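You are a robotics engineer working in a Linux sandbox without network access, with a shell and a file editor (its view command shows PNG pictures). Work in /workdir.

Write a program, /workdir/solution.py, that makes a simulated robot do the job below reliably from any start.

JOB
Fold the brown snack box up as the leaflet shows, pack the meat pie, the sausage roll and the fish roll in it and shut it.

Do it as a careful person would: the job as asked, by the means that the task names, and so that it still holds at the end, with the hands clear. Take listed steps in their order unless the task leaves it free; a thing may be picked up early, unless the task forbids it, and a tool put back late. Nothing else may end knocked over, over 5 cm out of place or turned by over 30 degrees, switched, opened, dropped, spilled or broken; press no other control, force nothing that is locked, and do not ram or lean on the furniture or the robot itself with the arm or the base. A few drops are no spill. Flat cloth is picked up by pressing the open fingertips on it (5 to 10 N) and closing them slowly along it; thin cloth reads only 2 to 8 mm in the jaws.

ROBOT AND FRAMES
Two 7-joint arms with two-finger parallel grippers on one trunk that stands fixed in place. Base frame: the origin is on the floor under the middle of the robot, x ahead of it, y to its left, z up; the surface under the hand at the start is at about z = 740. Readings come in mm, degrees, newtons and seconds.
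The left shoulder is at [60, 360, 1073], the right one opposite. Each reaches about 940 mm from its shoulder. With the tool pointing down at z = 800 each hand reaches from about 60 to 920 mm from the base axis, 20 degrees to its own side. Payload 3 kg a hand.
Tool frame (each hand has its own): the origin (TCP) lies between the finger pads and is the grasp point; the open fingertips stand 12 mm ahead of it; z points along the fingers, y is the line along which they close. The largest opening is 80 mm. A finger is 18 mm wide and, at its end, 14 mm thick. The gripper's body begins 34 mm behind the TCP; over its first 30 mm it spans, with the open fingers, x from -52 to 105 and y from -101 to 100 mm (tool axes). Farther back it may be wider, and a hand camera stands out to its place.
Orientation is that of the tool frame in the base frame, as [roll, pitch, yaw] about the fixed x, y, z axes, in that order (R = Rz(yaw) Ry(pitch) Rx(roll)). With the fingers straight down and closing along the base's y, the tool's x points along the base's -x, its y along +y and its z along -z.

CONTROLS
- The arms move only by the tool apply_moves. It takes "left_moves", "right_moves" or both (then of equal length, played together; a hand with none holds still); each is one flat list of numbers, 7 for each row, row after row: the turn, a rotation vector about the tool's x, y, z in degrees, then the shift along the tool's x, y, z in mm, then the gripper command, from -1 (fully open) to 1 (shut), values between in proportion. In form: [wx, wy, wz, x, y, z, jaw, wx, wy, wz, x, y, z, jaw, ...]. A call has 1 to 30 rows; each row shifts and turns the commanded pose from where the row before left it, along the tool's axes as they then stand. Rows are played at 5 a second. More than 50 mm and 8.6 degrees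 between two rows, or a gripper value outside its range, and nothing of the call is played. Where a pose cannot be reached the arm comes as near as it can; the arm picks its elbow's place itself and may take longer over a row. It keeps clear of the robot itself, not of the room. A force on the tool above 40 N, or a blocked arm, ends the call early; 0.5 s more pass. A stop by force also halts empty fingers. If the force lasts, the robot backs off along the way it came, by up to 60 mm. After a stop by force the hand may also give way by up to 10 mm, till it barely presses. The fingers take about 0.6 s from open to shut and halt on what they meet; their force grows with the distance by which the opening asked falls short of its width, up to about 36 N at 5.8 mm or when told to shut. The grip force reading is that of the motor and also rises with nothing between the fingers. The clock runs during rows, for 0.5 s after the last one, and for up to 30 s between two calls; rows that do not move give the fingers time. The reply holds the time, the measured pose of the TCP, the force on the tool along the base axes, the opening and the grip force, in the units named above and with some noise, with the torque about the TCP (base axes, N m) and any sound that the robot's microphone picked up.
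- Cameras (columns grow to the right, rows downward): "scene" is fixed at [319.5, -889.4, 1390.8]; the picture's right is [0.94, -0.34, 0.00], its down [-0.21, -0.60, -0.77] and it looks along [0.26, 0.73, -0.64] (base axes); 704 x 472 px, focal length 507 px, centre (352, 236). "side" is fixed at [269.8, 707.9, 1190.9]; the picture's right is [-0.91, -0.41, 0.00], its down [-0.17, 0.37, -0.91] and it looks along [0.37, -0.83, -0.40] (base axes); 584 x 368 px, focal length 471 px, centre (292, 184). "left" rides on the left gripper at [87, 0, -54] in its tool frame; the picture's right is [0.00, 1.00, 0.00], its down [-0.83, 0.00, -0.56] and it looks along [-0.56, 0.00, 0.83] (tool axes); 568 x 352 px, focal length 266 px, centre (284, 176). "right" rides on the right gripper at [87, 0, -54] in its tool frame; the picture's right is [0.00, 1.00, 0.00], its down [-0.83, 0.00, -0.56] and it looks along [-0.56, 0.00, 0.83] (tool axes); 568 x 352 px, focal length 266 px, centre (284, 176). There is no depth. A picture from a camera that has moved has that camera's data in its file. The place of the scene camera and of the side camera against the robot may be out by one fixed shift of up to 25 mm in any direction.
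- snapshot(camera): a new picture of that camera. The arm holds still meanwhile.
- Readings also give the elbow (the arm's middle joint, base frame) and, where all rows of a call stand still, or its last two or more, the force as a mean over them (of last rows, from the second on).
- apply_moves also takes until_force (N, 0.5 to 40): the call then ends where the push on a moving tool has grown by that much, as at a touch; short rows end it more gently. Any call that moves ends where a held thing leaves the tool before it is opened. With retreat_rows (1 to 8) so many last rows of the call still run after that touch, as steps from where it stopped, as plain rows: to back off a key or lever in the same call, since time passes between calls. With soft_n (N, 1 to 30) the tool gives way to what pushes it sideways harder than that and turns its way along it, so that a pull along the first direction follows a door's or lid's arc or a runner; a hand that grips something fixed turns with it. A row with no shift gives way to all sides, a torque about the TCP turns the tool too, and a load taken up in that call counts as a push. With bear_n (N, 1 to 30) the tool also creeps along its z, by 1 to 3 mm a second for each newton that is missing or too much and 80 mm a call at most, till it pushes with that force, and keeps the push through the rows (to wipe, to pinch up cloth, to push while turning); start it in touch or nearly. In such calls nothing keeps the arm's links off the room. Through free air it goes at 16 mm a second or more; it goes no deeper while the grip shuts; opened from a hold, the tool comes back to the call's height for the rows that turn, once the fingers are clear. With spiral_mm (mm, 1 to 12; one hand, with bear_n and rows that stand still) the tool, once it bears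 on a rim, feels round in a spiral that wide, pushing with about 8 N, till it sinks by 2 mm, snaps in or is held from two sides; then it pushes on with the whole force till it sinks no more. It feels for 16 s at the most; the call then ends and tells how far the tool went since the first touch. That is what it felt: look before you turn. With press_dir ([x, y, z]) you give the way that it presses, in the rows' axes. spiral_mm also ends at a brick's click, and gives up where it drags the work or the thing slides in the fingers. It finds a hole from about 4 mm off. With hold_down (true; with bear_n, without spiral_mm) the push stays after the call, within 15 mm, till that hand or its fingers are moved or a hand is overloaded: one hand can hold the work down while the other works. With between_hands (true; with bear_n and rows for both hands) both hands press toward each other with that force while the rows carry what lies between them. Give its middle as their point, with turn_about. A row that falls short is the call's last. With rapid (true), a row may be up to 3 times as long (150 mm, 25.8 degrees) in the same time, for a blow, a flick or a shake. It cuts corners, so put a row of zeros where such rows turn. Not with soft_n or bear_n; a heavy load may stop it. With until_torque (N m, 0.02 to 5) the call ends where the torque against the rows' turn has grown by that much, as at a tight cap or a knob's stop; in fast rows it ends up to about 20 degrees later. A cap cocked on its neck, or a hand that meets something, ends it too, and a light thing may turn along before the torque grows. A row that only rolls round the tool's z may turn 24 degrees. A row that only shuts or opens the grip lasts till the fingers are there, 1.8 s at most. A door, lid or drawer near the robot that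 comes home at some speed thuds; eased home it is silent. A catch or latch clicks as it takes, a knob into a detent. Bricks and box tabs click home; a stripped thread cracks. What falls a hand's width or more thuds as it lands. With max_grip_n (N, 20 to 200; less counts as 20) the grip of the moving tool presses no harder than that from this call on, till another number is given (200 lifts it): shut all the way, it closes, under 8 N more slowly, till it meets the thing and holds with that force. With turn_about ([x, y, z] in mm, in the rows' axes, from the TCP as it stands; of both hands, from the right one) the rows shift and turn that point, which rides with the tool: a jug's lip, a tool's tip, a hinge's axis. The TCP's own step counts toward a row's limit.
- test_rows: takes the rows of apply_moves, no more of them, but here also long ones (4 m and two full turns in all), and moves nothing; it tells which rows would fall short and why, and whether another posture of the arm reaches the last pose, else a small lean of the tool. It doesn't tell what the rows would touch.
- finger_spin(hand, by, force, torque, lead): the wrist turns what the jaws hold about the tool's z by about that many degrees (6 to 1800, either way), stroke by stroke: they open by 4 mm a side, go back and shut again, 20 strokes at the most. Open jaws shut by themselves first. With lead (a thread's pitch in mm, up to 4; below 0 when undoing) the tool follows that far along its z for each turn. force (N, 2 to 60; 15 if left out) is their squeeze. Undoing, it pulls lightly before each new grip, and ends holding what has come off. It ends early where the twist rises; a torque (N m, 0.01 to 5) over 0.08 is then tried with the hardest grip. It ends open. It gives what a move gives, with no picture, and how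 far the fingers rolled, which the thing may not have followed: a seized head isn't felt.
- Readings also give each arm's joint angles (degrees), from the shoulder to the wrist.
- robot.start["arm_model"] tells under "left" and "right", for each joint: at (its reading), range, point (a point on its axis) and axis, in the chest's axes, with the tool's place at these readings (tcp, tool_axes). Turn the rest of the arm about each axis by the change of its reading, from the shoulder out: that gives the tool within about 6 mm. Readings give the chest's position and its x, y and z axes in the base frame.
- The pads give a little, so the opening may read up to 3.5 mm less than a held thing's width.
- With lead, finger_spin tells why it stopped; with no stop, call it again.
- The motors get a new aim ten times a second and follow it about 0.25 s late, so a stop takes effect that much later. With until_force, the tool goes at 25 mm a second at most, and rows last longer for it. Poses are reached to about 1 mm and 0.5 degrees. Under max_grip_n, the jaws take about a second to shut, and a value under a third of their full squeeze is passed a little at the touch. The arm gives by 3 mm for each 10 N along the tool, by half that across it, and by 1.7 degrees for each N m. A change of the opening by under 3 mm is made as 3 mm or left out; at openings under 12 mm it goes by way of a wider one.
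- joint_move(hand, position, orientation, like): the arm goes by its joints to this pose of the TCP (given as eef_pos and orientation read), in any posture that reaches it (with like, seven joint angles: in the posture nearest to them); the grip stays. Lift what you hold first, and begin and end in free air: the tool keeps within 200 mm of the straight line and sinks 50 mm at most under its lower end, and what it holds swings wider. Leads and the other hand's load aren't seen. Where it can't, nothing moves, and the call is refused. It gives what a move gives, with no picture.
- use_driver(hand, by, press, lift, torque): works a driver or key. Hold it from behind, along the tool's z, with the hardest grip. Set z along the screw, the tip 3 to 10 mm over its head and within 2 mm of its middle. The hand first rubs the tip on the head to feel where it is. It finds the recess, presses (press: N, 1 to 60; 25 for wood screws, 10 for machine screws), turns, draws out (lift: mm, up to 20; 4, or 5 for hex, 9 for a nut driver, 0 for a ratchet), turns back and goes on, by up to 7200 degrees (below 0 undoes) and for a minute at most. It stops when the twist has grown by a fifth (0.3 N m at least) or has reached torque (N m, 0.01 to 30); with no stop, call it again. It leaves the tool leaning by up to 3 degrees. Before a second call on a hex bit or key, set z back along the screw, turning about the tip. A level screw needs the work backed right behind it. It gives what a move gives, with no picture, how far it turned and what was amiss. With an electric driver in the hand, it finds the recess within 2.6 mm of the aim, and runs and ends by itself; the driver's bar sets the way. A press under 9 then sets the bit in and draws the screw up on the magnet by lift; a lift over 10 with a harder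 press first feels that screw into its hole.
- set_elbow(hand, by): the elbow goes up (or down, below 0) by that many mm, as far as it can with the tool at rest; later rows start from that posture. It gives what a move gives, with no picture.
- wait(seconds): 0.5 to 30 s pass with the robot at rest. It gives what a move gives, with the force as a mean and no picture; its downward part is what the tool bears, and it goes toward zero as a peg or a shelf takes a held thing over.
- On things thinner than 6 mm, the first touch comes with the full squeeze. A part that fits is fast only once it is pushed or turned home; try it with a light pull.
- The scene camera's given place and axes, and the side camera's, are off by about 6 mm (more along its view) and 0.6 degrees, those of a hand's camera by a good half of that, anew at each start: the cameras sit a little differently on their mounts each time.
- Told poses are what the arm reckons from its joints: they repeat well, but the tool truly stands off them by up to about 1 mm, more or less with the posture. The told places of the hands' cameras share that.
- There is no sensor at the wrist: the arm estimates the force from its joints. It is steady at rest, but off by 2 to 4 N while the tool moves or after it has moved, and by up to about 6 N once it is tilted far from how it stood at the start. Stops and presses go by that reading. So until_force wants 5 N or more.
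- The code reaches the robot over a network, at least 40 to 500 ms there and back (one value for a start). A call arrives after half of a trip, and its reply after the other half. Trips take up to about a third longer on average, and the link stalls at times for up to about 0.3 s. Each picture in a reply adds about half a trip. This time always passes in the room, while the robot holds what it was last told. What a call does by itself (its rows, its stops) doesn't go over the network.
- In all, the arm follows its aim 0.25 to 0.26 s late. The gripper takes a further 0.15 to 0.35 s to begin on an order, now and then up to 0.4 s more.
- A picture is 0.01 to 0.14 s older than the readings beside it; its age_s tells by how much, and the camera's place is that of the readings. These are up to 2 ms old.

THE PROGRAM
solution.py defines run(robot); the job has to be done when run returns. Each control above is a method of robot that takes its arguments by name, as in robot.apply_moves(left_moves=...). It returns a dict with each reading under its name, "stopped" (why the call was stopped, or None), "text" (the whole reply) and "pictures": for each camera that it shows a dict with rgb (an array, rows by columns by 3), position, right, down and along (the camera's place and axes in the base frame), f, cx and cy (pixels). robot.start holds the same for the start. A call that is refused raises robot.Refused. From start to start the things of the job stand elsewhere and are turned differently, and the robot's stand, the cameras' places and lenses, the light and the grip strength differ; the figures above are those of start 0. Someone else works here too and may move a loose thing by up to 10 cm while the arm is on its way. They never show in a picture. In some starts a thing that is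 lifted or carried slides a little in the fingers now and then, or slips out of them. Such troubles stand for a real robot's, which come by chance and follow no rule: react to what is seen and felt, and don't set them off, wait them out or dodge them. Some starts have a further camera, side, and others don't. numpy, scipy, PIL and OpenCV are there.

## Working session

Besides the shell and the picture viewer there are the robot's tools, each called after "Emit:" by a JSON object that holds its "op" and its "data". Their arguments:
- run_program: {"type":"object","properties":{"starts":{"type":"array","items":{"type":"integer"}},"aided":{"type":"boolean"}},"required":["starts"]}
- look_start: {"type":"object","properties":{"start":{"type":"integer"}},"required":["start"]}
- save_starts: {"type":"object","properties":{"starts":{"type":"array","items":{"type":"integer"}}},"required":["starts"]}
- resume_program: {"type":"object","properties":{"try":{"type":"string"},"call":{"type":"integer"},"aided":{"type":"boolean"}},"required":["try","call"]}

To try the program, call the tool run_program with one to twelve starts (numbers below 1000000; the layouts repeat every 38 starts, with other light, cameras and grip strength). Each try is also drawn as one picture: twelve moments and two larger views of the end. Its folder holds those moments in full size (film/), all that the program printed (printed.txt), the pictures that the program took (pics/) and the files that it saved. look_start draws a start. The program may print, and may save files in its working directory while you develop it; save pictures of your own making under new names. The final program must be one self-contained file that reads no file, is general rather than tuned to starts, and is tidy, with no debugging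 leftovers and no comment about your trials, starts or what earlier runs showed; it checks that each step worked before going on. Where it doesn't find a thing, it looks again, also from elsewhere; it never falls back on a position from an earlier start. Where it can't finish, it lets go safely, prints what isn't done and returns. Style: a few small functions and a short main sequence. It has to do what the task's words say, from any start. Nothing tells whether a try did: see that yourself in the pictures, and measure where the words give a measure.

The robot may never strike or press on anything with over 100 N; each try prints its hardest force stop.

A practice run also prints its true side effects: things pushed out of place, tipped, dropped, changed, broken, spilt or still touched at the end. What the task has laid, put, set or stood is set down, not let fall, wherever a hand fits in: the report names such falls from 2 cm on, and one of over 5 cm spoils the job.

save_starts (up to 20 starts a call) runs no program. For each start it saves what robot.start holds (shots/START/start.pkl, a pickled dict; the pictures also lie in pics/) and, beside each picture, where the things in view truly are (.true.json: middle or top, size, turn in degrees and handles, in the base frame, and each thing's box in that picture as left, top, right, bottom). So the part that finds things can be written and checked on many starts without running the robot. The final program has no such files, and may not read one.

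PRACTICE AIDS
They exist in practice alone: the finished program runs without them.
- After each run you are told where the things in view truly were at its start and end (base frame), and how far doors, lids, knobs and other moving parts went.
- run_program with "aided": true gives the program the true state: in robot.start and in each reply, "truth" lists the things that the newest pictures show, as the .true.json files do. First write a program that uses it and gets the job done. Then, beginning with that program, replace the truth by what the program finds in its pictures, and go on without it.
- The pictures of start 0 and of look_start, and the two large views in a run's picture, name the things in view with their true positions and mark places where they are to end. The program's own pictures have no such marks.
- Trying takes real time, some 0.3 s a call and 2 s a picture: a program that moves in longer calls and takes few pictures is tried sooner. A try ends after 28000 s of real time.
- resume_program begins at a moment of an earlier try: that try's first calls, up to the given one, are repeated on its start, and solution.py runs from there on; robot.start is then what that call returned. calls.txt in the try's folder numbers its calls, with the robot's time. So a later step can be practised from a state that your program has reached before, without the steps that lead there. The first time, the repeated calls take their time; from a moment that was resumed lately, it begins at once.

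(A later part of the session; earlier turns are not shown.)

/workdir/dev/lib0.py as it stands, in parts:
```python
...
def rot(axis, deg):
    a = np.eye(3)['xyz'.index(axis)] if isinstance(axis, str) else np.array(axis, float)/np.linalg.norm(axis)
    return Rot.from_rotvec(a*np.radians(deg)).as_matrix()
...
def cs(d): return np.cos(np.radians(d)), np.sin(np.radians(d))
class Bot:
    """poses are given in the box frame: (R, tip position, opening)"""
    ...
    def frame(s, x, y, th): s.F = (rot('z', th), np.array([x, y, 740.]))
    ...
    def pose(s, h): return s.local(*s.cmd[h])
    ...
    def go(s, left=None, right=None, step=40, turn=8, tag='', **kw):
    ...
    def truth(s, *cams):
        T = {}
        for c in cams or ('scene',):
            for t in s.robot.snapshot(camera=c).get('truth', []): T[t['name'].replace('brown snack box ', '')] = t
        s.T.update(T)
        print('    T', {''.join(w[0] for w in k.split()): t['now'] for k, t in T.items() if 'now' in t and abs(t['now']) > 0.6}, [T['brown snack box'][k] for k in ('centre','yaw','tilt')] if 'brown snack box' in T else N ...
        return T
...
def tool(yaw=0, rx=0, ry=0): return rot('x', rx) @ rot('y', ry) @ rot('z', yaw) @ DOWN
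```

Emit:
{"op": "run_program", "data": {"starts": [0], "aided": true}}

```text
start 0: the program ran to its end; ended at 20 s after 18 calls; force stops 0; side effects: snack box is still touched; snack box right side is still touched; picture: runs/009_start0/film.png
truly, at the start (base frame, mm): brown snack box middle [600.0, -181.0, 741.0], turned 175.0 degrees; meat pie middle [554.0, 151.0, 753.0], turned 83.0 degrees; brown snack box inside top [600.0, -183.0, 743.0], turned 175.0 degrees; sausage roll middle [784.0, 65.0, 753.0], turned 99.0 degrees; fish roll middle [585.0, 277.0, 752.0], turned -7.0 degrees; brown snack box back wall middle [591.0, -304.0, 741.0], turned to -0.0 degrees (shut 90.0, open 0.0); brown snack box right back ear middle [473.0, -294.0, 741.0], turned to 0.0 degrees (shut 90.0, open 0.0); brown snack box lid middle [581.0, -421.0, 741.0], turned to 0.0 degrees (shut 90.0, open 0.0); brown snack box right lid wing middle [473.0, -416.0, 741.0], turned to 0.0 degrees (shut 90.0, open 0.0); brown snack box right side middle [483.0, -171.0, 741.0], turned to 0.0 degrees (shut 90.0, open 0.0); brown snack box left back ear middle [708.0, -312.0, 741.0], turned to 0.0 degrees (shut 90.0, open 0.0); brown snack box left lid wing middle [689.0, -433.0, 741.0], turned to 0.0 degrees (shut 90.0, open 0.0); brown snack box left side middle [718.0, -190.0, 741.0], turned to 0.0 degrees (shut 90.0, open 0.0); brown snack box lid flap middle [572.0, -534.0, 741.0], turned to 0.0 degrees (shut 90.0, open 0.0); brown snack box front wall middle [610.0, -58.0, 741.0], turned to -0.0 degrees (shut 90.0, open 0.0); brown snack box right front ear middle [493.0, -49.0, 741.0], turned to -0.0 degrees (shut 90.0, open 0.0)
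truly, at the end (base frame, mm): brown snack box middle [603.0, -180.0, 741.0], turned 176.0 degrees; meat pie middle [554.0, 151.0, 753.0], turned 83.0 degrees; brown snack box inside top [603.0, -182.0, 743.0], turned 176.0 degrees; sausage roll middle [784.0, 65.0, 753.0], turned 99.0 degrees; fish roll middle [585.0, 277.0, 752.0], turned -7.0 degrees; brown snack box right side middle [485.0, -171.0, 741.0], turned to 0.0 degrees (shut 90.0, open 0.0); brown snack box right front ear middle [494.0, -49.0, 742.0], turned to 0.1 degrees (shut 90.0, open 0.0); brown snack box right back ear middle [476.0, -294.0, 742.0], turned to 0.5 degrees (shut 90.0, open 0.0); brown snack box front wall middle [612.0, -57.0, 742.0], turned to 0.0 degrees (shut 90.0, open 0.0); brown snack box back wall middle [594.0, -303.0, 742.0], turned to 0.1 degrees (shut 90.0, open 0.0); brown snack box wall top middle [614.0, -27.0, 742.0], turned to -0.0 degrees (shut 90.0, open 0.0); brown snack box inner wall middle [616.0, 2.0, 742.0], turned to -0.0 degrees (shut 90.0, open 0.0); brown snack box right lid wing middle [477.0, -416.0, 742.0], turned to 0.0 degrees (shut 90.0, open 0.0); brown snack box left side middle [721.0, -189.0, 742.0], turned to -0.0 degrees (shut 90.0, open 0.0); brown snack box lid middle [585.0, -421.0, 742.0], turned to -0.1 degrees (shut 90.0, open 0.0); brown snack box left front ear middle [729.0, -66.0, 742.0], turned to -0.0 degrees (shut 90.0, open 0.0)
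truly, parts that move: brown snack box back wall turns from 90 (shut) to 0 (open) degrees: -0 at the start, -0 to 0.1 on the way, 0.1 at the end; brown snack box right back ear turns from 90 (shut) to 0 (open) degrees: 0 at the start, 0 to 0.5 on the way, 0.5 at the end; brown snack box lid turns from 90 (shut) to 0 (open) degrees: 0 at the start, -0.1 to 0 on the way, -0.1 at the end; brown snack box right lid wing turns from 90 (shut) to 0 (open) degrees: 0 at the start, 0 to 0 on the way, 0 at the end; brown snack box right side turns from 90 (shut) to 0 (open) degrees: 0 at the start, 0 to 0.4 on the way, 0 at the end; brown snack box left back ear turns from 90 (shut) to 0 (open) degrees: 0 at the start, 0 to 0.3 on the way, 0.3 at the end; brown snack box left lid wing turns from 90 (shut) to 0 (open) degrees: 0 at the start, 0 to 0 on the way, 0 at the end; brown snack box left side turns from 90 (shut) to 0 (open) degrees: 0 at the start, 0 to 0 on the way, -0 at the end
[2.8]  R p[-126.4    0.2   98.1] e[-0.5  0.2 -0.3] F[ 1.4 -0.6 -0.1] op 45.9 0.1
[4.2]  R p[-126.4    0.2    6.6] e[-0.5  0.2  0.2] F[ 1.1 -0.5 -0.4] op 45.9 0.0
[5.2]  R p[-126.4    0.2    2.7] e[-0.5  0.2  0.3] F[ 0.5 -0.5  0. ] op 45.9 0.0
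[7.0]  R p[-126.1    0.2    1.7] e[-0.1  0.2  8.3] F[-5.6 -4.1 20.9] op 45.5 0.0
[9.0]  R p[-125.4    0.6    1.7] e[0.6 0.6 8.3] F[-3.2 -2.6 22.1] op 40.6 8.2
    T {} [[599.0, -180.0, 741.0], 176.0, 0]
[11.4]  R p[-124.3    0.6    4.6] e[1.6 0.6 6.8] F[-2.9 -0.  15.4] op 37.6 0.1
    T {} [[599.0, -180.0, 741.0], 176.0, 0]
[13.2]  R p[-123.5    0.6    9.4] e[1.5 0.6 6.4] F[-2.1 -1.3 14.7] op 37.6 0.0
    T {} [[599.0, -180.0, 741.0], 176.0, 0]
[15.2]  R p[-121.1    0.8   15.7] e[1.5 0.8 6.3] F[-0.6  3.2 13.6] op 37.3 0.0
    T {} [[599.0, -180.0, 741.0], 176.0, 0]
[17.0]  R p[-127.4    0.7   20.4] e[1.1 0.7 4.1] F[ 1.4  1.9 12. ] op 59.4 0.2
    T {} [[603.0, -180.0, 741.0], 176.0, 0]
[19.6]  R p[-131.8    0.7    2.3] e[1.2 0.7 5.3] F[ 1.8 -1.5 15.4] op 60.4 0.1
    T {} [[603.0, -180.0, 741.0], 176.0, 0]
```

```bash
cd /workdir && cat > dev/mont.py <<'EOF'
import sys,glob
from PIL import Image, ImageDraw
# usage: mont.py run pattern cols scale [first last] [crop l t r b]
run=sorted(glob.glob('/workdir/runs/*'))[-1] if sys.argv[1]=='-' else glob.glob(f'/workdir/runs/{sys.argv[1]}*')[0]
fs=sorted(f for f in glob.glob(f'{run}/pics/*.png') if any(p in f.split('/')[-1] for p in sys.argv[2].split(',')))
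if sys.argv[2]=='film': fs=sorted(glob.glob(f'{run}/film/*.png'))
cols=int(sys.argv[3]); sc=float(sys.argv[4])
if len(sys.argv)>6: fs=fs[int(sys.argv[5]):(int(sys.argv[6]) or None)]
ims=[]
for f in fs:
    im=Image.open(f).convert('RGB')
    if len(sys.argv)>7: im=im.crop(tuple(int(v) for v in sys.argv[7:11]))
    im=im.resize((int(im.width*sc),int(im.height*sc)),Image.LANCZOS); ImageDraw.Draw(im).text((2,2),f.split('/')[-1],fill=(255,255,0)); ims.append(im)
w=max(i.width for i in ims); h=max(i.height for i in ims)
W=Image.new('RGB',(w*cols,h*((len(ims)+cols-1)//cols)))
for i,im in enumerate(ims): W.paste(im,((i%cols)*w,(i//cols)*h))
W.save('/workdir/dev/t.png'); print(run,len(ims),W.size)
EOF
python3 dev/mont.py 008 right 2 2.5 1 5 130 180 440 352; cp dev/t.png dev/t2.png;  python3 dev/mont.py 009 right 2 2.5 1 3 130 180 440 352
```

```text
/workdir/runs/008_start0 4 (1550, 860)
/workdir/runs/009_start0 2 (1550, 430)
```

View /workdir/dev/t2.png

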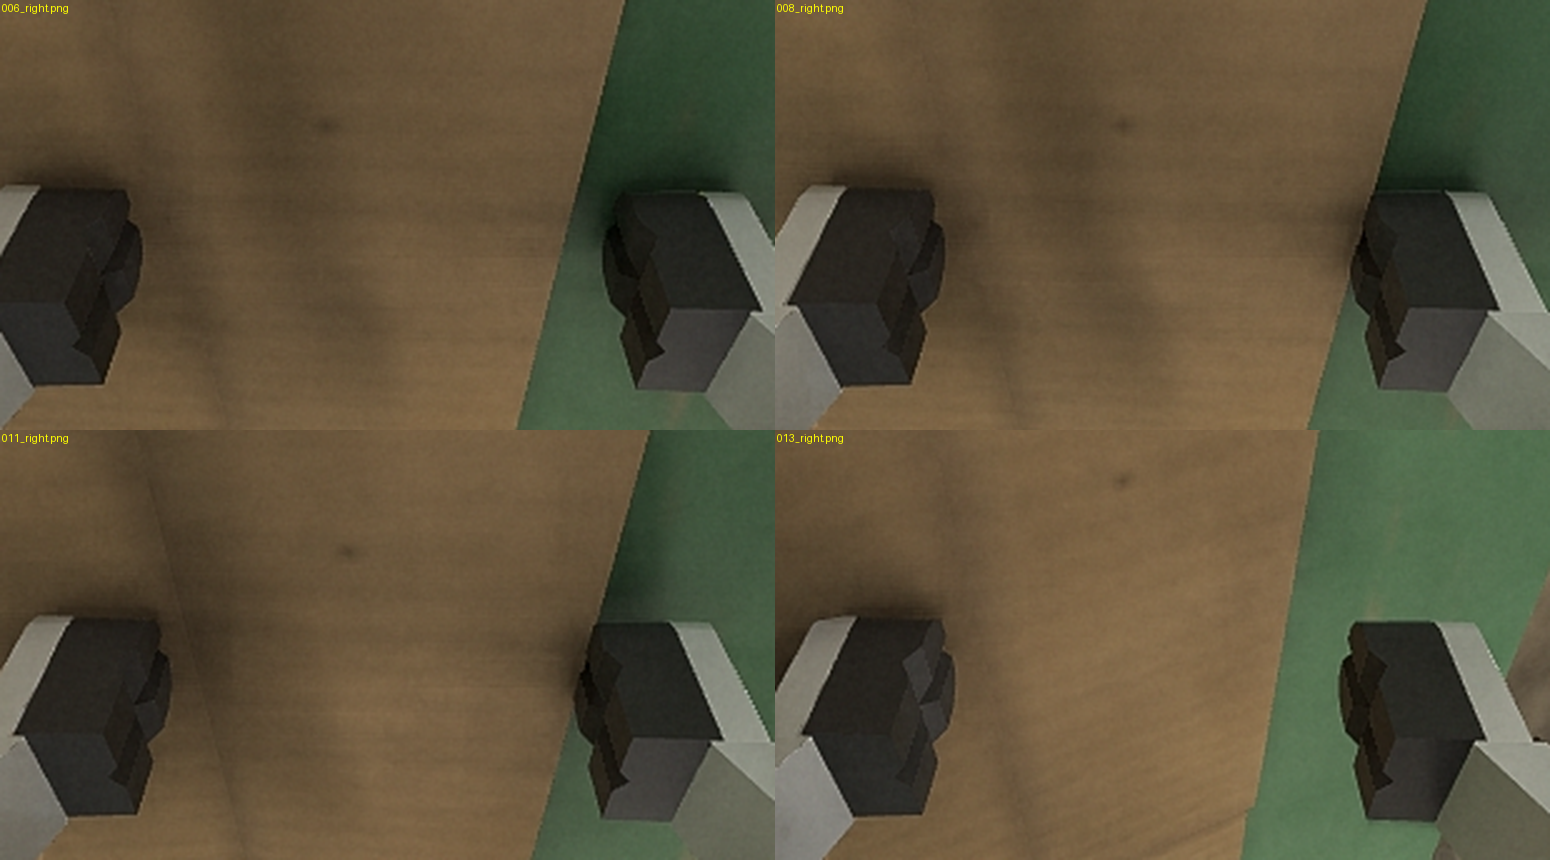

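View /workdir/dev/t.png

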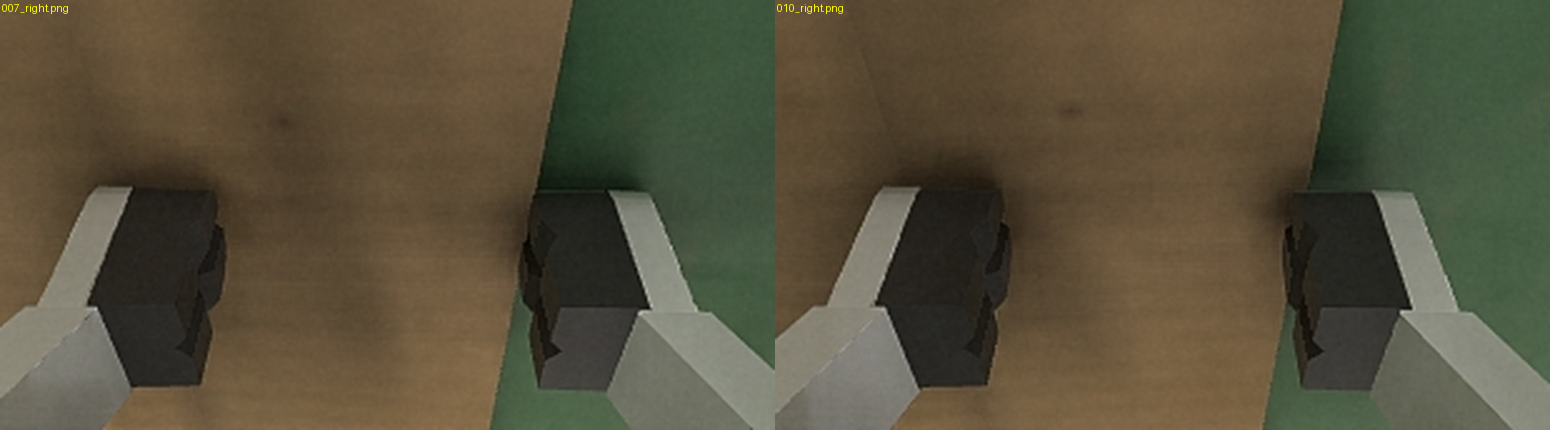

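```bash
cd /workdir && cat > dev/e3.py <<'EOF'
def run(robot):
    b = Bot(robot); b.frame(600.4, -181, -4.5)
    def P(tau, g, xin=-76, z=2.7, press=0):
        # inner finger's contact at xin; tau>0 lifts the outer (-x) finger
        R = tool(90, ry=tau); c, s_ = cs(tau); k = g/2+10
        return (R, np.array([xin - k*c, 0, z + k*s_ - press]), g)
    b.go(right=P(-2, 63, z=100))
    b.go(right=P(-2, 63, z=8))
    b.go(right=P(-2, 63, z=4), step=2)
    b.go(right=P(-2, 63, press=9), step=1.5)
    R, p = b.pose('right')
    b.go(right=[(R, p, g) for g in (58, 58, 58, 55, 55, 55)])
    b.go(right=[(R, p, g) for g in (52, 52, 52, 52)])
    for t0, t1 in ((-1,3),(3,7),(7,11),(11,15),(15,21),(21,27)):
        b.go(right=[P(t, 52, xin=-81.5, press=9) for t in range(t0, t1, 1)]); b.truth('right')
    b.go(right=[P(26, 65, xin=-78, press=6)]*4); b.truth('right')
    b.go(right=[P(t, 65, xin=-78, press=6) for t in range(24, -1, -3)]); T = b.truth('right','scene')
    if T['right side']['now'] < 3: return
    for g in (50, 40, 30, 20):
        b.go(right=[P(0, g, xin=-76, press=8)]*2, step=2); T = b.truth('right')
EOF
cat dev/lib0.py dev/e3.py > solution.py
```

```text
(no output)
```

Emit:
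{"op": "run_program", "data": {"starts": [0], "aided": true}}

```text
start 0: the program ran to its end; ended at 31 s after 31 calls; force stops 3, the hardest at 40 N; side effects: snack box right side is still touched; picture: runs/010_start0/film.png
truly, at the start (base frame, mm): brown snack box middle [600.0, -181.0, 741.0], turned 175.0 degrees; meat pie middle [554.0, 151.0, 753.0], turned 83.0 degrees; brown snack box inside top [600.0, -183.0, 743.0], turned 175.0 degrees; sausage roll middle [784.0, 65.0, 753.0], turned 99.0 degrees; fish roll middle [585.0, 277.0, 752.0], turned -7.0 degrees; brown snack box back wall middle [591.0, -304.0, 741.0], turned to -0.0 degrees (shut 90.0, open 0.0); brown snack box right back ear middle [473.0, -294.0, 741.0], turned to 0.0 degrees (shut 90.0, open 0.0); brown snack box lid middle [581.0, -421.0, 741.0], turned to 0.0 degrees (shut 90.0, open 0.0); brown snack box right lid wing middle [473.0, -416.0, 741.0], turned to 0.0 degrees (shut 90.0, open 0.0); brown snack box right side middle [483.0, -171.0, 741.0], turned to 0.0 degrees (shut 90.0, open 0.0); brown snack box left back ear middle [708.0, -312.0, 741.0], turned to 0.0 degrees (shut 90.0, open 0.0); brown snack box left lid wing middle [689.0, -433.0, 741.0], turned to 0.0 degrees (shut 90.0, open 0.0); brown snack box left side middle [718.0, -190.0, 741.0], turned to 0.0 degrees (shut 90.0, open 0.0); brown snack box lid flap middle [572.0, -534.0, 741.0], turned to 0.0 degrees (shut 90.0, open 0.0); brown snack box front wall middle [610.0, -58.0, 741.0], turned to -0.0 degrees (shut 90.0, open 0.0); brown snack box right front ear middle [493.0, -49.0, 741.0], turned to -0.0 degrees (shut 90.0, open 0.0)
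truly, at the end (base frame, mm): brown snack box middle [632.0, -182.0, 743.0], turned 175.0 degrees; meat pie middle [554.0, 151.0, 753.0], turned 83.0 degrees; brown snack box inside top [632.0, -183.0, 744.0], turned 175.0 degrees; sausage roll middle [784.0, 65.0, 753.0], turned 99.0 degrees; fish roll middle [585.0, 277.0, 752.0], turned -7.0 degrees; brown snack box right side middle [514.0, -172.0, 742.0], turned to 1.0 degrees (shut 90.0, open 0.0); brown snack box right front ear middle [525.0, -50.0, 742.0], turned to 0.9 degrees (shut 90.0, open 0.0); brown snack box right back ear middle [504.0, -294.0, 742.0], turned to 1.3 degrees (shut 90.0, open 0.0); brown snack box front wall middle [642.0, -59.0, 743.0], turned to 0.1 degrees (shut 90.0, open 0.0); brown snack box back wall middle [622.0, -304.0, 743.0], turned to 0.2 degrees (shut 90.0, open 0.0); brown snack box wall top middle [645.0, -29.0, 743.0], turned to 0.0 degrees (shut 90.0, open 0.0); brown snack box inner wall middle [647.0, 0.0, 743.0], turned to 0.0 degrees (shut 90.0, open 0.0); brown snack box right lid wing middle [504.0, -416.0, 742.0], turned to 0.3 degrees (shut 90.0, open 0.0); brown snack box left side middle [750.0, -192.0, 745.0], turned to 0.0 degrees (shut 90.0, open 0.0); brown snack box lid middle [612.0, -422.0, 743.0], turned to -0.0 degrees (shut 90.0, open 0.0); brown snack box left front ear middle [760.0, -70.0, 745.0], turned to 0.2 degrees (shut 90.0, open 0.0)
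truly, parts that move: brown snack box back wall turns from 90 (shut) to 0 (open) degrees: -0 at the start, -0 to 0.3 on the way, 0.2 at the end; brown snack box right back ear turns from 90 (shut) to 0 (open) degrees: 0 at the start, 0 to 1.3 on the way, 1.3 at the end; brown snack box lid turns from 90 (shut) to 0 (open) degrees: 0 at the start, -0.2 to 0 on the way, -0 at the end; brown snack box right lid wing turns from 90 (shut) to 0 (open) degrees: 0 at the start, 0 to 0.3 on the way, 0.3 at the end; brown snack box right side turns from 90 (shut) to 0 (open) degrees: 0 at the start, 0 to 15.5 on the way, 1 at the end; brown snack box left back ear turns from 90 (shut) to 0 (open) degrees: 0 at the start, 0 to 0 on the way, 0 at the end; brown snack box left lid wing turns from 90 (shut) to 0 (open) degrees: 0 at the start, 0 to 0 on the way, 0 at the end; brown snack box left side turns from 90 (shut) to 0 (open) degrees: 0 at the start, 0 to 0 on the way, 0 at the end
  0.4] F[ 1.5 -0.7  0.1] op 63.0 0.1
[4.0]  R p[-117.8   -0.5    6.6] e[-0.3 -0.5  0.1] F[ 1.  -0.1  0.4] op 63.0 0.0
[5.0]  R p[-117.8   -0.3    3. ] e[-0.3 -0.3  0.5] F[1.3 0.  1. ] op 63.0 0.1
[7.0]  R p[-117.4    0.1    1.7] e[0.  0.1 9.5] F[-3.2 -4.5 26.6] op 63.0 0.1
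[8.2]  R p[-116.3    0.3    1.9] e[0. 0. 0.] F[0.4 0.9 0.1] op 58.1 0.1 stopped in row 1 (right hand): the force on the tool passed its limit at 40 N (the readings are from after the stop); the commanded pose is now the measured one
[9.6]  R p[-117.2    0.3    2. ] e[0.3 0.3 9.8] F[-4.6 -2.2 25.4] op 55.1 10.4
[11.0]  R p[-116.7    0.8    3.2] e[0.7 0.8 8.2] F[-6.  -2.1 19.4] op 54.8 9.2
    T {'rs': 3.1} [[600.0, -180.0, 741.0], 175.0, 0]
[12.6]  R p[-116.4    0.9    4.9] e[0.9 0.9 7.5] F[-5.1 -0.5 18.2] op 54.5 8.3
    T {'rs': 6.8} [[601.0, -180.0, 741.0], 175.0, 0]
[14.2]  R p[-116.     0.7    7.1] e[1.  0.7 7.2] F[-5.3 -2.4 18.4] op 54.5 7.9
    T {'rs': 11.1} [[601.0, -180.0, 741.0], 175.0, 0]
[15.8]  R p[-115.2    0.9    9.6] e[1.2 0.9 7.2] F[-4.4 -0.4 18.4] op 54.1 7.7
    T {'rs': 15.5} [[601.0, -180.0, 741.0], 175.0, 0]
[17.7]  R p[-113.7    1.    13.4] e[1.6 1.  7.4] F[ 1.1 -1.  14.6] op 52.5 0.1
    T {'rs': 4.2} [[601.0, -180.0, 741.0], 175.0, 0]
[19.7]  R p[-111.2    0.9   17.1] e[2.6 0.9 7.6] F[-1.2 -0.9 23.2] op 50.5 0.0
    T {'rs': 4.2} [[601.0, -180.0, 741.0], 175.0, 0]
[21.3]  R p[-114.9    1.3   20.5] e[1.3 1.3 5.2] F[-1.9  0.7 16.3] op 63.0 0.0
    T {'rs': 4.2} [[603.0, -180.0, 741.0], 175.0, 0]
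[23.9]  R p[-119.1    1.2    2.3] e[1.4 1.2 5.6] F[-0.3  1.3 15.9] op 64.4 0.0
    T {'rs': 4.2} [[603.0, -180.0, 741.0], 175.0, 0]
[26.0]  R p[-113.7    1.3    2.8] e[0. 0. 0.] F[1.9 0.6 1.1] op 57.4 0.2 stopped in row 6 (right hand): the force on the tool passed its limit at 40 N (the readings are from after the stop); the commanded pose is now the measured one
    T {'rs': 4.5} [[606.0, -179.0, 741.0], 175.0, 0]
[28.2]  R p[-105.7    2.2    2.5] e[0.3 2.2 7.8] F[-8.8 -1.  21.1] op 40.6 0.6
    T {'rs': 1.1} [[619.0, -181.0, 742.0], 175.0, 0]
[29.8]  R p[-101.8    1.9    2.7] e[-0.8  1.9  8. ] F[-9.3 -0.6 21. ] op 31.7 7.7
    T {} [[627.0, -181.0, 742.0], 175.0, 0]
[31.1]  R p[-98.6   2.6   4.7] e[0. 0. 0.] F[ 2.  -0.2  1.2] op 27.1 0.0 stopped in row 3 (right hand): the force on the tool passed its limit at 40 N (the readings are from after the stop); the commanded pose is now the measured one
    T {'rs': 1.0, 'rfe': 0.9, 'rbe': 1.3} [[632.0, -182.0, 743.0], 175.0, 1]
```

```bash
cd /workdir && cat > dev/e3.py <<'EOF'
def run(robot):
    b = Bot(robot); b.frame(600.4, -181, -4.5)
    def P(tau, g, xin=-76, z=2.7, press=0):
        # inner finger's contact at xin; tau>0 lifts the outer (-x) finger
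        R = tool(90, ry=tau); c, s_ = cs(tau); k = g/2+10
        return (R, np.array([xin - k*c, 0, z + k*s_ - press]), g)
    b.go(right=P(-1.7, 63, z=100))
    b.go(right=P(-1.7, 63, z=8))
    b.go(right=P(-1.7, 63, z=4), step=2)
    b.go(right=P(-1.7, 63, press=7), step=1.5)
    R, p = b.pose('right')
    b.go(right=[(R, p, g) for g in (58, 58, 58, 55, 55, 55, 52, 52, 52)])
    b.go(right=[P(t, 52, xin=-81.5, press=9) for t in range(0, 15, 2)]); b.truth('right')
    b.go(right=[P(14, 64, xin=-75.5, press=7)]*4); b.truth('right')
    b.go(right=[P(t, 64, xin=-75.5, press=7) for t in range(12, -2, -3)]); b.truth('right')
    R, p = b.pose('right')
    b.go(right=[(R, p, g) for g in (58, 58, 58, 55, 55, 55, 52, 52, 52)]); b.truth('right')
    for t0, t1 in ((0,11),(11,17),(17,23),(23,29)):
        b.go(right=[P(t, 52, xin=-81.5, press=9) for t in range(t0, t1, 2)]); b.truth('right')
    b.go(right=[P(26, 64, xin=-75.5, press=6)]*4); b.truth('right')
    b.go(right=[P(t, 64, xin=-75.5, press=6) for t in range(24, -1, -3)]); T = b.truth('right','scene')
    if T['right side']['now'] < 6: return
    for g in (55, 50, 45, 40, 30, 20):
        b.go(right=[P(0, g, xin=-76, press=7)]*2, step=2); T = b.truth('right')
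EOF
cat dev/lib0.py dev/e3.py > solution.py
```

```text
(no output)
```

Emit:
{"op": "run_program", "data": {"starts": [0], "aided": true}}

```text
start 0: the program ran to its end; ended at 29 s after 26 calls; force stops 1, the hardest at 40 N; side effects: snack box is still touched; picture: runs/011_start0/film.png
truly, at the start (base frame, mm): brown snack box middle [600.0, -181.0, 741.0], turned 175.0 degrees; meat pie middle [554.0, 151.0, 753.0], turned 83.0 degrees; brown snack box inside top [600.0, -183.0, 743.0], turned 175.0 degrees; sausage roll middle [784.0, 65.0, 753.0], turned 99.0 degrees; fish roll middle [585.0, 277.0, 752.0], turned -7.0 degrees; brown snack box back wall middle [591.0, -304.0, 741.0], turned to -0.0 degrees (shut 90.0, open 0.0); brown snack box right back ear middle [473.0, -294.0, 741.0], turned to 0.0 degrees (shut 90.0, open 0.0); brown snack box lid middle [581.0, -421.0, 741.0], turned to 0.0 degrees (shut 90.0, open 0.0); brown snack box right lid wing middle [473.0, -416.0, 741.0], turned to 0.0 degrees (shut 90.0, open 0.0); brown snack box right side middle [483.0, -171.0, 741.0], turned to 0.0 degrees (shut 90.0, open 0.0); brown snack box left back ear middle [708.0, -312.0, 741.0], turned to 0.0 degrees (shut 90.0, open 0.0); brown snack box left lid wing middle [689.0, -433.0, 741.0], turned to 0.0 degrees (shut 90.0, open 0.0); brown snack box left side middle [718.0, -190.0, 741.0], turned to 0.0 degrees (shut 90.0, open 0.0); brown snack box lid flap middle [572.0, -534.0, 741.0], turned to 0.0 degrees (shut 90.0, open 0.0); brown snack box front wall middle [610.0, -58.0, 741.0], turned to -0.0 degrees (shut 90.0, open 0.0); brown snack box right front ear middle [493.0, -49.0, 741.0], turned to -0.0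 degrees (shut 90.0, open 0.0)
truly, at the end (base frame, mm): brown snack box middle [605.0, -180.0, 741.0], turned 175.0 degrees; meat pie middle [554.0, 151.0, 753.0], turned 83.0 degrees; brown snack box inside top [605.0, -182.0, 743.0], turned 175.0 degrees; sausage roll middle [784.0, 65.0, 753.0], turned 99.0 degrees; fish roll middle [585.0, 277.0, 752.0], turned -7.0 degrees; brown snack box right side middle [487.0, -171.0, 743.0], turned to 2.5 degrees (shut 90.0, open 0.0); brown snack box right back ear middle [478.0, -293.0, 743.0], turned to 0.4 degrees (shut 90.0, open 0.0); brown snack box right front ear middle [497.0, -49.0, 743.0], turned to 0.0 degrees (shut 90.0, open 0.0); brown snack box back wall middle [595.0, -303.0, 741.0], turned to 0.1 degrees (shut 90.0, open 0.0); brown snack box front wall middle [615.0, -57.0, 742.0], turned to 0.1 degrees (shut 90.0, open 0.0); brown snack box wall top middle [617.0, -28.0, 742.0], turned to -0.0 degrees (shut 90.0, open 0.0); brown snack box inner wall middle [620.0, 2.0, 742.0], turned to -0.0 degrees (shut 90.0, open 0.0); brown snack box left side middle [723.0, -190.0, 742.0], turned to 0.1 degrees (shut 90.0, open 0.0); brown snack box right lid wing middle [478.0, -416.0, 742.0], turned to 0.1 degrees (shut 90.0, open 0.0); brown snack box left back ear middle [713.0, -312.0, 742.0], turned to 0.0 degrees (shut 90.0, open 0.0); brown snack box left front ear middle [733.0, -68.0, 742.0], turned to 0.2 degrees (shut 90.0, open 0.0)
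truly, parts that move: brown snack box back wall turns from 90 (shut) to 0 (open) degrees: -0 at the start, -0 to 0.1 on the way, 0.1 at the end; brown snack box right back ear turns from 90 (shut) to 0 (open) degrees: 0 at the start, 0 to 0.4 on the way, 0.4 at the end; brown snack box lid turns from 90 (shut) to 0 (open) degrees: 0 at the start, 0 to 0 on the way, 0 at the end; brown snack box right lid wing turns from 90 (shut) to 0 (open) degrees: 0 at the start, 0 to 0.1 on the way, 0.1 at the end; brown snack box right side turns from 90 (shut) to 0 (open) degrees: 0 at the start, 0 to 16 on the way, 2.5 at the end; brown snack box left back ear turns from 90 (shut) to 0 (open) degrees: 0 at the start, 0 to 0 on the way, 0 at the end; brown snack box left lid wing turns from 90 (shut) to 0 (open) degrees: 0 at the start, 0 to 0 on the way, 0 at the end; brown snack box left side turns from 90 (shut) to 0 (open) degrees: 0 at the start, 0 to 0.1 on the way, 0.1 at the end
[2.8]  R p[-117.8    0.7   98.5] e[-0.3  0.7 -0.3] F[ 1.6 -1.   0.2] op 63.0 0.1
[4.0]  R p[-117.3    0.2    6.7] e[ 0.2  0.2 -0.1] F[1.  0.1 0. ] op 63.0 0.0
[5.0]  R p[-117.4   -0.     2.4] e[ 0.1 -0.  -0.4] F[ 0.4 -1.   0.3] op 63.0 0.0
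[6.8]  R p[-117.     0.1    1.7] e[0.5 0.1 7.2] F[-5.7 -4.5 20.6] op 62.7 0.0
[9.9]  R p[-116.8    0.6    1.7] e[0.6 0.6 7.2] F[-5.2 -2.3 19.5] op 54.5 8.3
[12.1]  R p[-115.8    0.8    9.6] e[0.6 0.8 7.2] F[-7.8  0.8 19.4] op 53.8 6.1
    T {'rs': 16.0} [[601.0, -180.0, 741.0], 175.0, 0]
[13.3]  R p[-115.5    1.1   12.1] e[0. 0. 0.] F[-0.5 -0.3  4.6] op 58.7 0.0 stopped in row 3 (right hand): the force on the tool passed its limit at 40 N (the readings are from after the stop); the commanded pose is now the measured one
    T {} [[604.0, -180.0, 741.0], 175.0, 0]
[15.1]  R p[-116.7    1.1    2.4] e[0.8 1.1 6.7] F[-3.5 -0.3 22.4] op 64.0 0.1
    T {} [[606.0, -181.0, 741.0], 175.0, 0]
[17.9]  R p[-114.4    1.1    2.4] e[3.1 1.1 6.7] F[ 1.5  0.4 17.6] op 53.8 4.1
    T {} [[604.0, -180.0, 741.0], 175.0, 0]
[19.9]  R p[-113.3    1.1    7.5] e[3.7 1.1 7.6] F[ 1.9 -1.8 21.1] op 52.1 0.0
    T {'rs': 2.5} [[604.0, -180.0, 741.0], 175.0, 0]
[21.3]  R p[-112.5    0.9   10.4] e[3.7 0.9 7.4] F[ 1.9 -1.3 22.3] op 51.8 0.1
    T {'rs': 2.5} [[604.0, -180.0, 741.0], 175.0, 0]
[22.7]  R p[-111.     1.1   14.1] e[4.1 1.1 7.5] F[-1.1 -0.2 24.1] op 51.2 0.1
    T {'rs': 2.5} [[604.0, -180.0, 741.0], 175.0, 0]
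[24.1]  R p[-109.4    1.3   18. ] e[4.2 1.3 8. ] F[-0.6 -1.1 26.3] op 50.8 0.1
    T {'rs': 2.5} [[604.0, -180.0, 741.0], 175.0, 0]
[25.7]  R p[-113.6    1.4   20.1] e[-0.4  1.4  5. ] F[-7.   0.2 23.7] op 61.7 0.1
    T {'rs': 2.5} [[604.0, -180.0, 741.0], 175.0, 0]
[28.3]  R p[-118.     1.1    2.4] e[-0.5  1.1  5.7] F[-0.9 -0.2 20.3] op 63.7 0.1
    T {'rs': 2.5} [[605.0, -180.0, 741.0], 175.0, 0]
```

```bash
cd /workdir && cat >> dev/lib0.py <<'EOF'
def trueframe(b, T=None):
    T = T or {t['name'].replace('brown snack box ', ''): t for t in b.robot.start['truth']}
    c = np.array(T['brown snack box']['centre'][:2], float)
    ref = {'lid': (0,-241.3), 'back wall': (0,-123.3), 'front wall': (0,123.4), 'right side': (-118.1,0), 'left side': (118.1,0), 'lid flap': (0,-354.6), 'inner wall': (0,182.6)}
    piv = {'back wall': (0,-96.5), 'front wall': (0,96.5), 'right side': (-91.5,0), 'left side': (91.5,0)}
    A = [(0,0)]; B = [c]
    for k, v in piv.items():
        if k in T: A.append(v); B.append(T[k]['pivot'][:2])
    if 'lid' in T and abs(T['lid']['now'])<3 and abs(T.get('back wall',{'now':0})['now'])<3: A.append(ref['lid']); B.append(T['lid']['centre'][:2])
    A = np.array(A, float); B = np.array(B, float); a = A-A.mean(0); bb = B-B.mean(0)
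    th = np.degrees(np.arctan2((a[:,0]*bb[:,1]-a[:,1]*bb[:,0]).sum(), (a*bb).sum())) if len(A) > 2 else (T['brown snack box']['yaw'])%360-180
    o = B.mean(0) - rot('z', th)[:2,:2] @ A.mean(0)
    b.frame(o[0], o[1], th); print('frame', o, round(th,1))
EOF
cat > dev/e4.py <<'EOF'
def run(robot):
    b = Bot(robot); trueframe(b)
    RH = tool(180, ry=15)
    b.go(right=[(tool(90), [100, -150, 250], 60), (RH, [60, 0, 60], 60)], left=(tool(), [-200, 0, 100], 0))
    b.go(right=(RH, [60, 0, 6]), left=(tool(), [-165, 0, 8]))
    b.go(right=(RH, [60, 0, -7]), step=1.5)
    def at(phi, d, lead=0):
        c, s_ = cs(phi); r = 53.2-d
        return (tool(), [-91.5 - r*c - 9, 0, -0.5 + r*s_ - lead])
    for d in (4, 7):
        b.go(left=(tool(), [-160, 0, 3]))
        b.go(left=(tool(), [-160, 0, -0.5]), step=1)
        b.go(left=at(0, d), step=2)
        for a0, a1 in ((1,9),(9,17),(17,25),(25,37),(37,50)):
            b.go(left=[at(a, d) for a in range(a0, a1, 2)], step=2); T = b.truth('left')
            if T['right side']['now'] < a0-4: break
        else: break
        b.go(left=(tool(), [-165, 0, 20])); trueframe(b, b.truth('scene'))
    else: return
    R, p = b.pose('left')
    b.go(left=(R, p+[-35,0,0])); b.truth('left')
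EOF
cat dev/lib0.py dev/e4.py > solution.py
```

```text
(no output)
```

Emit:
{"op": "run_program", "data": {"starts": [5], "aided": true}}

```text
start 5: the program ran to its end; ended at 27 s after 21 calls; force stops 2, the hardest at 40 N; side effects: snack box is still touched; picture: runs/012_start5/film.png
truly, at the start (base frame, mm): brown snack box middle [650.0, 5.0, 741.0], turned 149.0 degrees; meat pie middle [466.0, 334.0, 753.0], turned -9.0 degrees; brown snack box inside top [649.0, 3.0, 743.0], turned 149.0 degrees; sausage roll middle [494.0, 210.0, 753.0], turned -108.0 degrees; fish roll middle [610.0, 278.0, 752.0], turned -15.0 degrees; brown snack box right back ear middle [486.0, -40.0, 741.0], turned to 0.0 degrees (shut 90.0, open 0.0); brown snack box right lid wing middle [432.0, -150.0, 741.0], turned to 0.0 degrees (shut 90.0, open 0.0); brown snack box back wall middle [587.0, -101.0, 741.0], turned to -0.0 degrees (shut 90.0, open 0.0); brown snack box right side middle [549.0, 65.0, 741.0], turned to 0.0 degrees (shut 90.0, open 0.0); brown snack box lid middle [527.0, -202.0, 741.0], turned to 0.0 degrees (shut 90.0, open 0.0); brown snack box left back ear middle [689.0, -161.0, 741.0], turned to 0.0 degrees (shut 90.0, open 0.0); brown snack box right front ear middle [612.0, 170.0, 741.0], turned to -0.0 degrees (shut 90.0, open 0.0); brown snack box left lid wing middle [617.0, -261.0, 741.0], turned to 0.0 degrees (shut 90.0, open 0.0); brown snack box lid flap middle [468.0, -300.0, 741.0], turned to 0.0 degrees (shut 90.0, open 0.0); brown snack box left side middle [752.0, -56.0, 741.0], turned to 0.0 degrees (shut 90.0, open 0.0); brown snack box front wall middle [714.0, 111.0, 741.0], turned to -0.0 degrees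 (shut 90.0, open 0.0)
truly, at the end (base frame, mm): brown snack box middle [661.0, 0.0, 741.0], turned 148.0 degrees; meat pie middle [466.0, 334.0, 753.0], turned -9.0 degrees; brown snack box inside top [660.0, -2.0, 743.0], turned 148.0 degrees; sausage roll middle [494.0, 210.0, 753.0], turned -108.0 degrees; fish roll middle [610.0, 278.0, 752.0], turned -15.0 degrees; brown snack box right side middle [560.0, 62.0, 742.0], turned to 0.1 degrees (shut 90.0, open 0.0); brown snack box left side middle [761.0, -62.0, 742.0], turned to 1.3 degrees (shut 90.0, open 0.0); brown snack box front wall middle [726.0, 105.0, 741.0], turned to 0.0 degrees (shut 90.0, open 0.0); brown snack box right back ear middle [496.0, -43.0, 742.0], turned to 0.0 degrees (shut 90.0, open 0.0); brown snack box back wall middle [596.0, -105.0, 741.0], turned to -0.0 degrees (shut 90.0, open 0.0); brown snack box left front ear middle [826.0, 42.0, 742.0], turned to 0.0 degrees (shut 90.0, open 0.0); brown snack box right front ear middle [625.0, 166.0, 742.0], turned to 0.0 degrees (shut 90.0, open 0.0); brown snack box left back ear middle [697.0, -167.0, 742.0], turned to 0.0 degrees (shut 90.0, open 0.0); brown snack box wall top middle [741.0, 130.0, 742.0], turned to -0.0 degrees (shut 90.0, open 0.0); brown snack box inner wall middle [757.0, 155.0, 742.0], turned to -0.0 degrees (shut 90.0, open 0.0); brown snack box lid middle [534.0, -206.0, 741.0], turned to -0.0 degrees (shut 90.0, open 0.0)
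truly, parts that move: brown snack box right back ear turns from 90 (shut) to 0 (open) degrees: 0 at the start, 0 to 0.1 on the way, 0 at the end; brown snack box right lid wing turns from 90 (shut) to 0 (open) degrees: 0 at the start, 0 to 0 on the way, 0 at the end; brown snack box back wall turns from 90 (shut) to 0 (open) degrees: -0 at the start, -0 to 0.6 on the way, -0 at the end; brown snack box right side turns from 90 (shut) to 0 (open) degrees: 0 at the start, 0 to 2 on the way, 0.1 at the end; brown snack box lid turns from 90 (shut) to 0 (open) degrees: 0 at the start, 0 to 0 on the way, -0 at the end; brown snack box left back ear turns from 90 (shut) to 0 (open) degrees: 0 at the start, 0 to 0 on the way, 0 at the end; brown snack box right front ear turns from 90 (shut) to 0 (open) degrees: -0 at the start, -0 to 0.1 on the way, 0 at the end; brown snack box left lid wing turns from 90 (shut) to 0 (open) degrees: 0 at the start, 0 to 0 on the way, 0 at the end
frame [650.4   5. ] -30.8
[4.6]  L p[-200.1    0.5   99.4] e[-0.1  0.5 -0.6] F[-1.2  0.8  0.7] op 0.0 22.1 R p[60.  -0.2 60.3] e[ 0.  -0.2  0.3] F[-0.   1.4  0.9] op 60.0 0.1
[5.9]  L p[-164.5    0.4    7.5] e[ 0.5  0.4 -0.5] F[-0.5  0.4  0.6] op 0.0 21.9 R p[60.7  0.4  7.2] e[0.7 0.4 1.2] F[-0.4  0.3  0.3] op 60.0 0.1
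[8.4]  R p[61.5  1.1  5.3] e[ 1.5  1.1 12.3] F[-5.5 -8.  23.1] op 60.0 0.1
[9.3]  L p[-160.2   -0.5    3.2] e[-0.2 -0.5  0.2] F[-1.3  1.2 -0.2] op 0.0 22.4
[10.8]  L p[-159.9   -0.1   -0.2] e[ 0.1 -0.1  0.3] F[0.  2.1 1.1] op 0.0 21.7
[12.6]  L p[-153.6   -0.3    1. ] e[0. 0. 0.] F[-0.8  1.1  0.8] op 0.0 0.0 stopped in row 6 (left hand): the force on the tool passed its limit at 40 N (the readings are from after the stop); the commanded pose is now the measured one
[14.3]  L p[-150.3   -0.     2.4] e[-0.9 -0.  -3.1] F[-3.5  1.  -1.6] op 0.0 0.0
    T {'rs': 1.1} [[654.0, 4.0, 742.0], 149.0, 0]
[16.1]  L p[-148.5    0.1    9.3] e[-0.5  0.1 -2.9] F[-5.2  1.  -1.8] op 0.0 0.1
    T {'rs': 2.0, 'ls': 1.8} [[655.0, 3.0, 744.0], 149.0, 2]
[17.2]  L p[-164.5    0.2   18.2] e[ 0.5  0.2 -1.8] F[-0.4  0.5 -1. ] op 0.0 0.1
    T {'rs': 1.1, 'ls': 1.3} [[655.0, 4.0, 741.0], 149.0, 0]
frame [655.    3.6] -31.2
[18.4]  L p[-159.3   -0.     1.8] e[ 0.7 -0.  -1.2] F[-0.2  1.5  0.2] op 0.0 0.2
[19.9]  L p[-159.3    0.3   -0.1] e[0.7 0.3 0.4] F[-1.7  1.7  3.8] op 0.0 0.1
[21.8]  L p[-151.5   -0.1   -0.3] e[0. 0. 0.] F[0.7 1.9 5.5] op 0.0 0.1 stopped in row 6 (left hand): the force on the tool passed its limit at 40 N (the readings are from after the stop); the commanded pose is now the measured one
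[23.6]  L p[-147.     0.3    5.1] e[-0.7  0.3 -0. ] F[-0.9  1.3 -0.3] op 0.0 0.0
    T {'ls': 1.3} [[661.0, 0.0, 741.0], 148.0, 0]
[25.4]  L p[-145.8    0.5   11.3] e[-0.7  0.5 -0.2] F[ 0.3  0.4 -0.2] op 0.0 0.0
    T {'ls': 1.3} [[661.0, 0.0, 741.0], 148.0, 0]
[26.6]  L p[-165.7    0.3   19.4] e[-0.7  0.3 -0.6] F[-1.2  1.2 -0.5] op 0.0 0.0
    T {'ls': 1.3} [[661.0, 0.0, 741.0], 148.0, 0]
frame [661.   -0.3] -31.7
```

```bash
cd /workdir && cat > dev/e4.py <<'EOF'
def run(robot):
    b = Bot(robot); trueframe(b)
    RH = tool(180, ry=15)
    b.go(right=[(tool(90), [100, -150, 250], 60), (RH, [60, 0, 60], 60)], left=(tool(), [-200, 0, 100], 0))
    b.go(right=(RH, [60, 0, 8]), left=(tool(), [-158, 0, 8]))
    b.go(right=(RH, [60, 0, -7]), step=1)
    def at(phi, d, lead=0):
        c, s_ = cs(phi); r = 53.2-d
        return (tool(), [-91.5 - r*c - 9, 0, 0 + r*s_ - lead])
    for d in (4, 7):
        b.go(left=(tool(), [-157, 0, 3]))
        b.go(left=(tool(), [-157, 0, 0]), step=0.7)
        b.go(left=at(0, d), step=0.5)
        for a0, a1 in ((1,9),(9,17),(17,25),(25,37),(37,50)):
            b.go(left=[at(a, d) for a in range(a0, a1, 2)], step=2); T = b.truth('left')
            if T['right side']['now'] < a0-4: break
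        else: break
        b.go(left=(tool(), [-165, 0, 20])); trueframe(b, b.truth('scene'))
    else: return
    R, p = b.pose('left')
    b.go(left=(R, p+[-35,0,0])); b.truth('left')
    R = tool(ry=-30)
    b.go(left=(R, [-160, 0, 10]))
    for x, z in ((-120, 15), (-105, 25), (-101, 35), (-85, 35)):
        b.go(left=(R if x<-104 else tool(), [x, 0, z]), step=4); b.truth('left')
        b.go(left=(R if x<-104 else tool(), [x-40, 0, z]), step=10); b.truth('left')
EOF
cat dev/lib0.py dev/e4.py > solution.py
```

```text
(no output)
```

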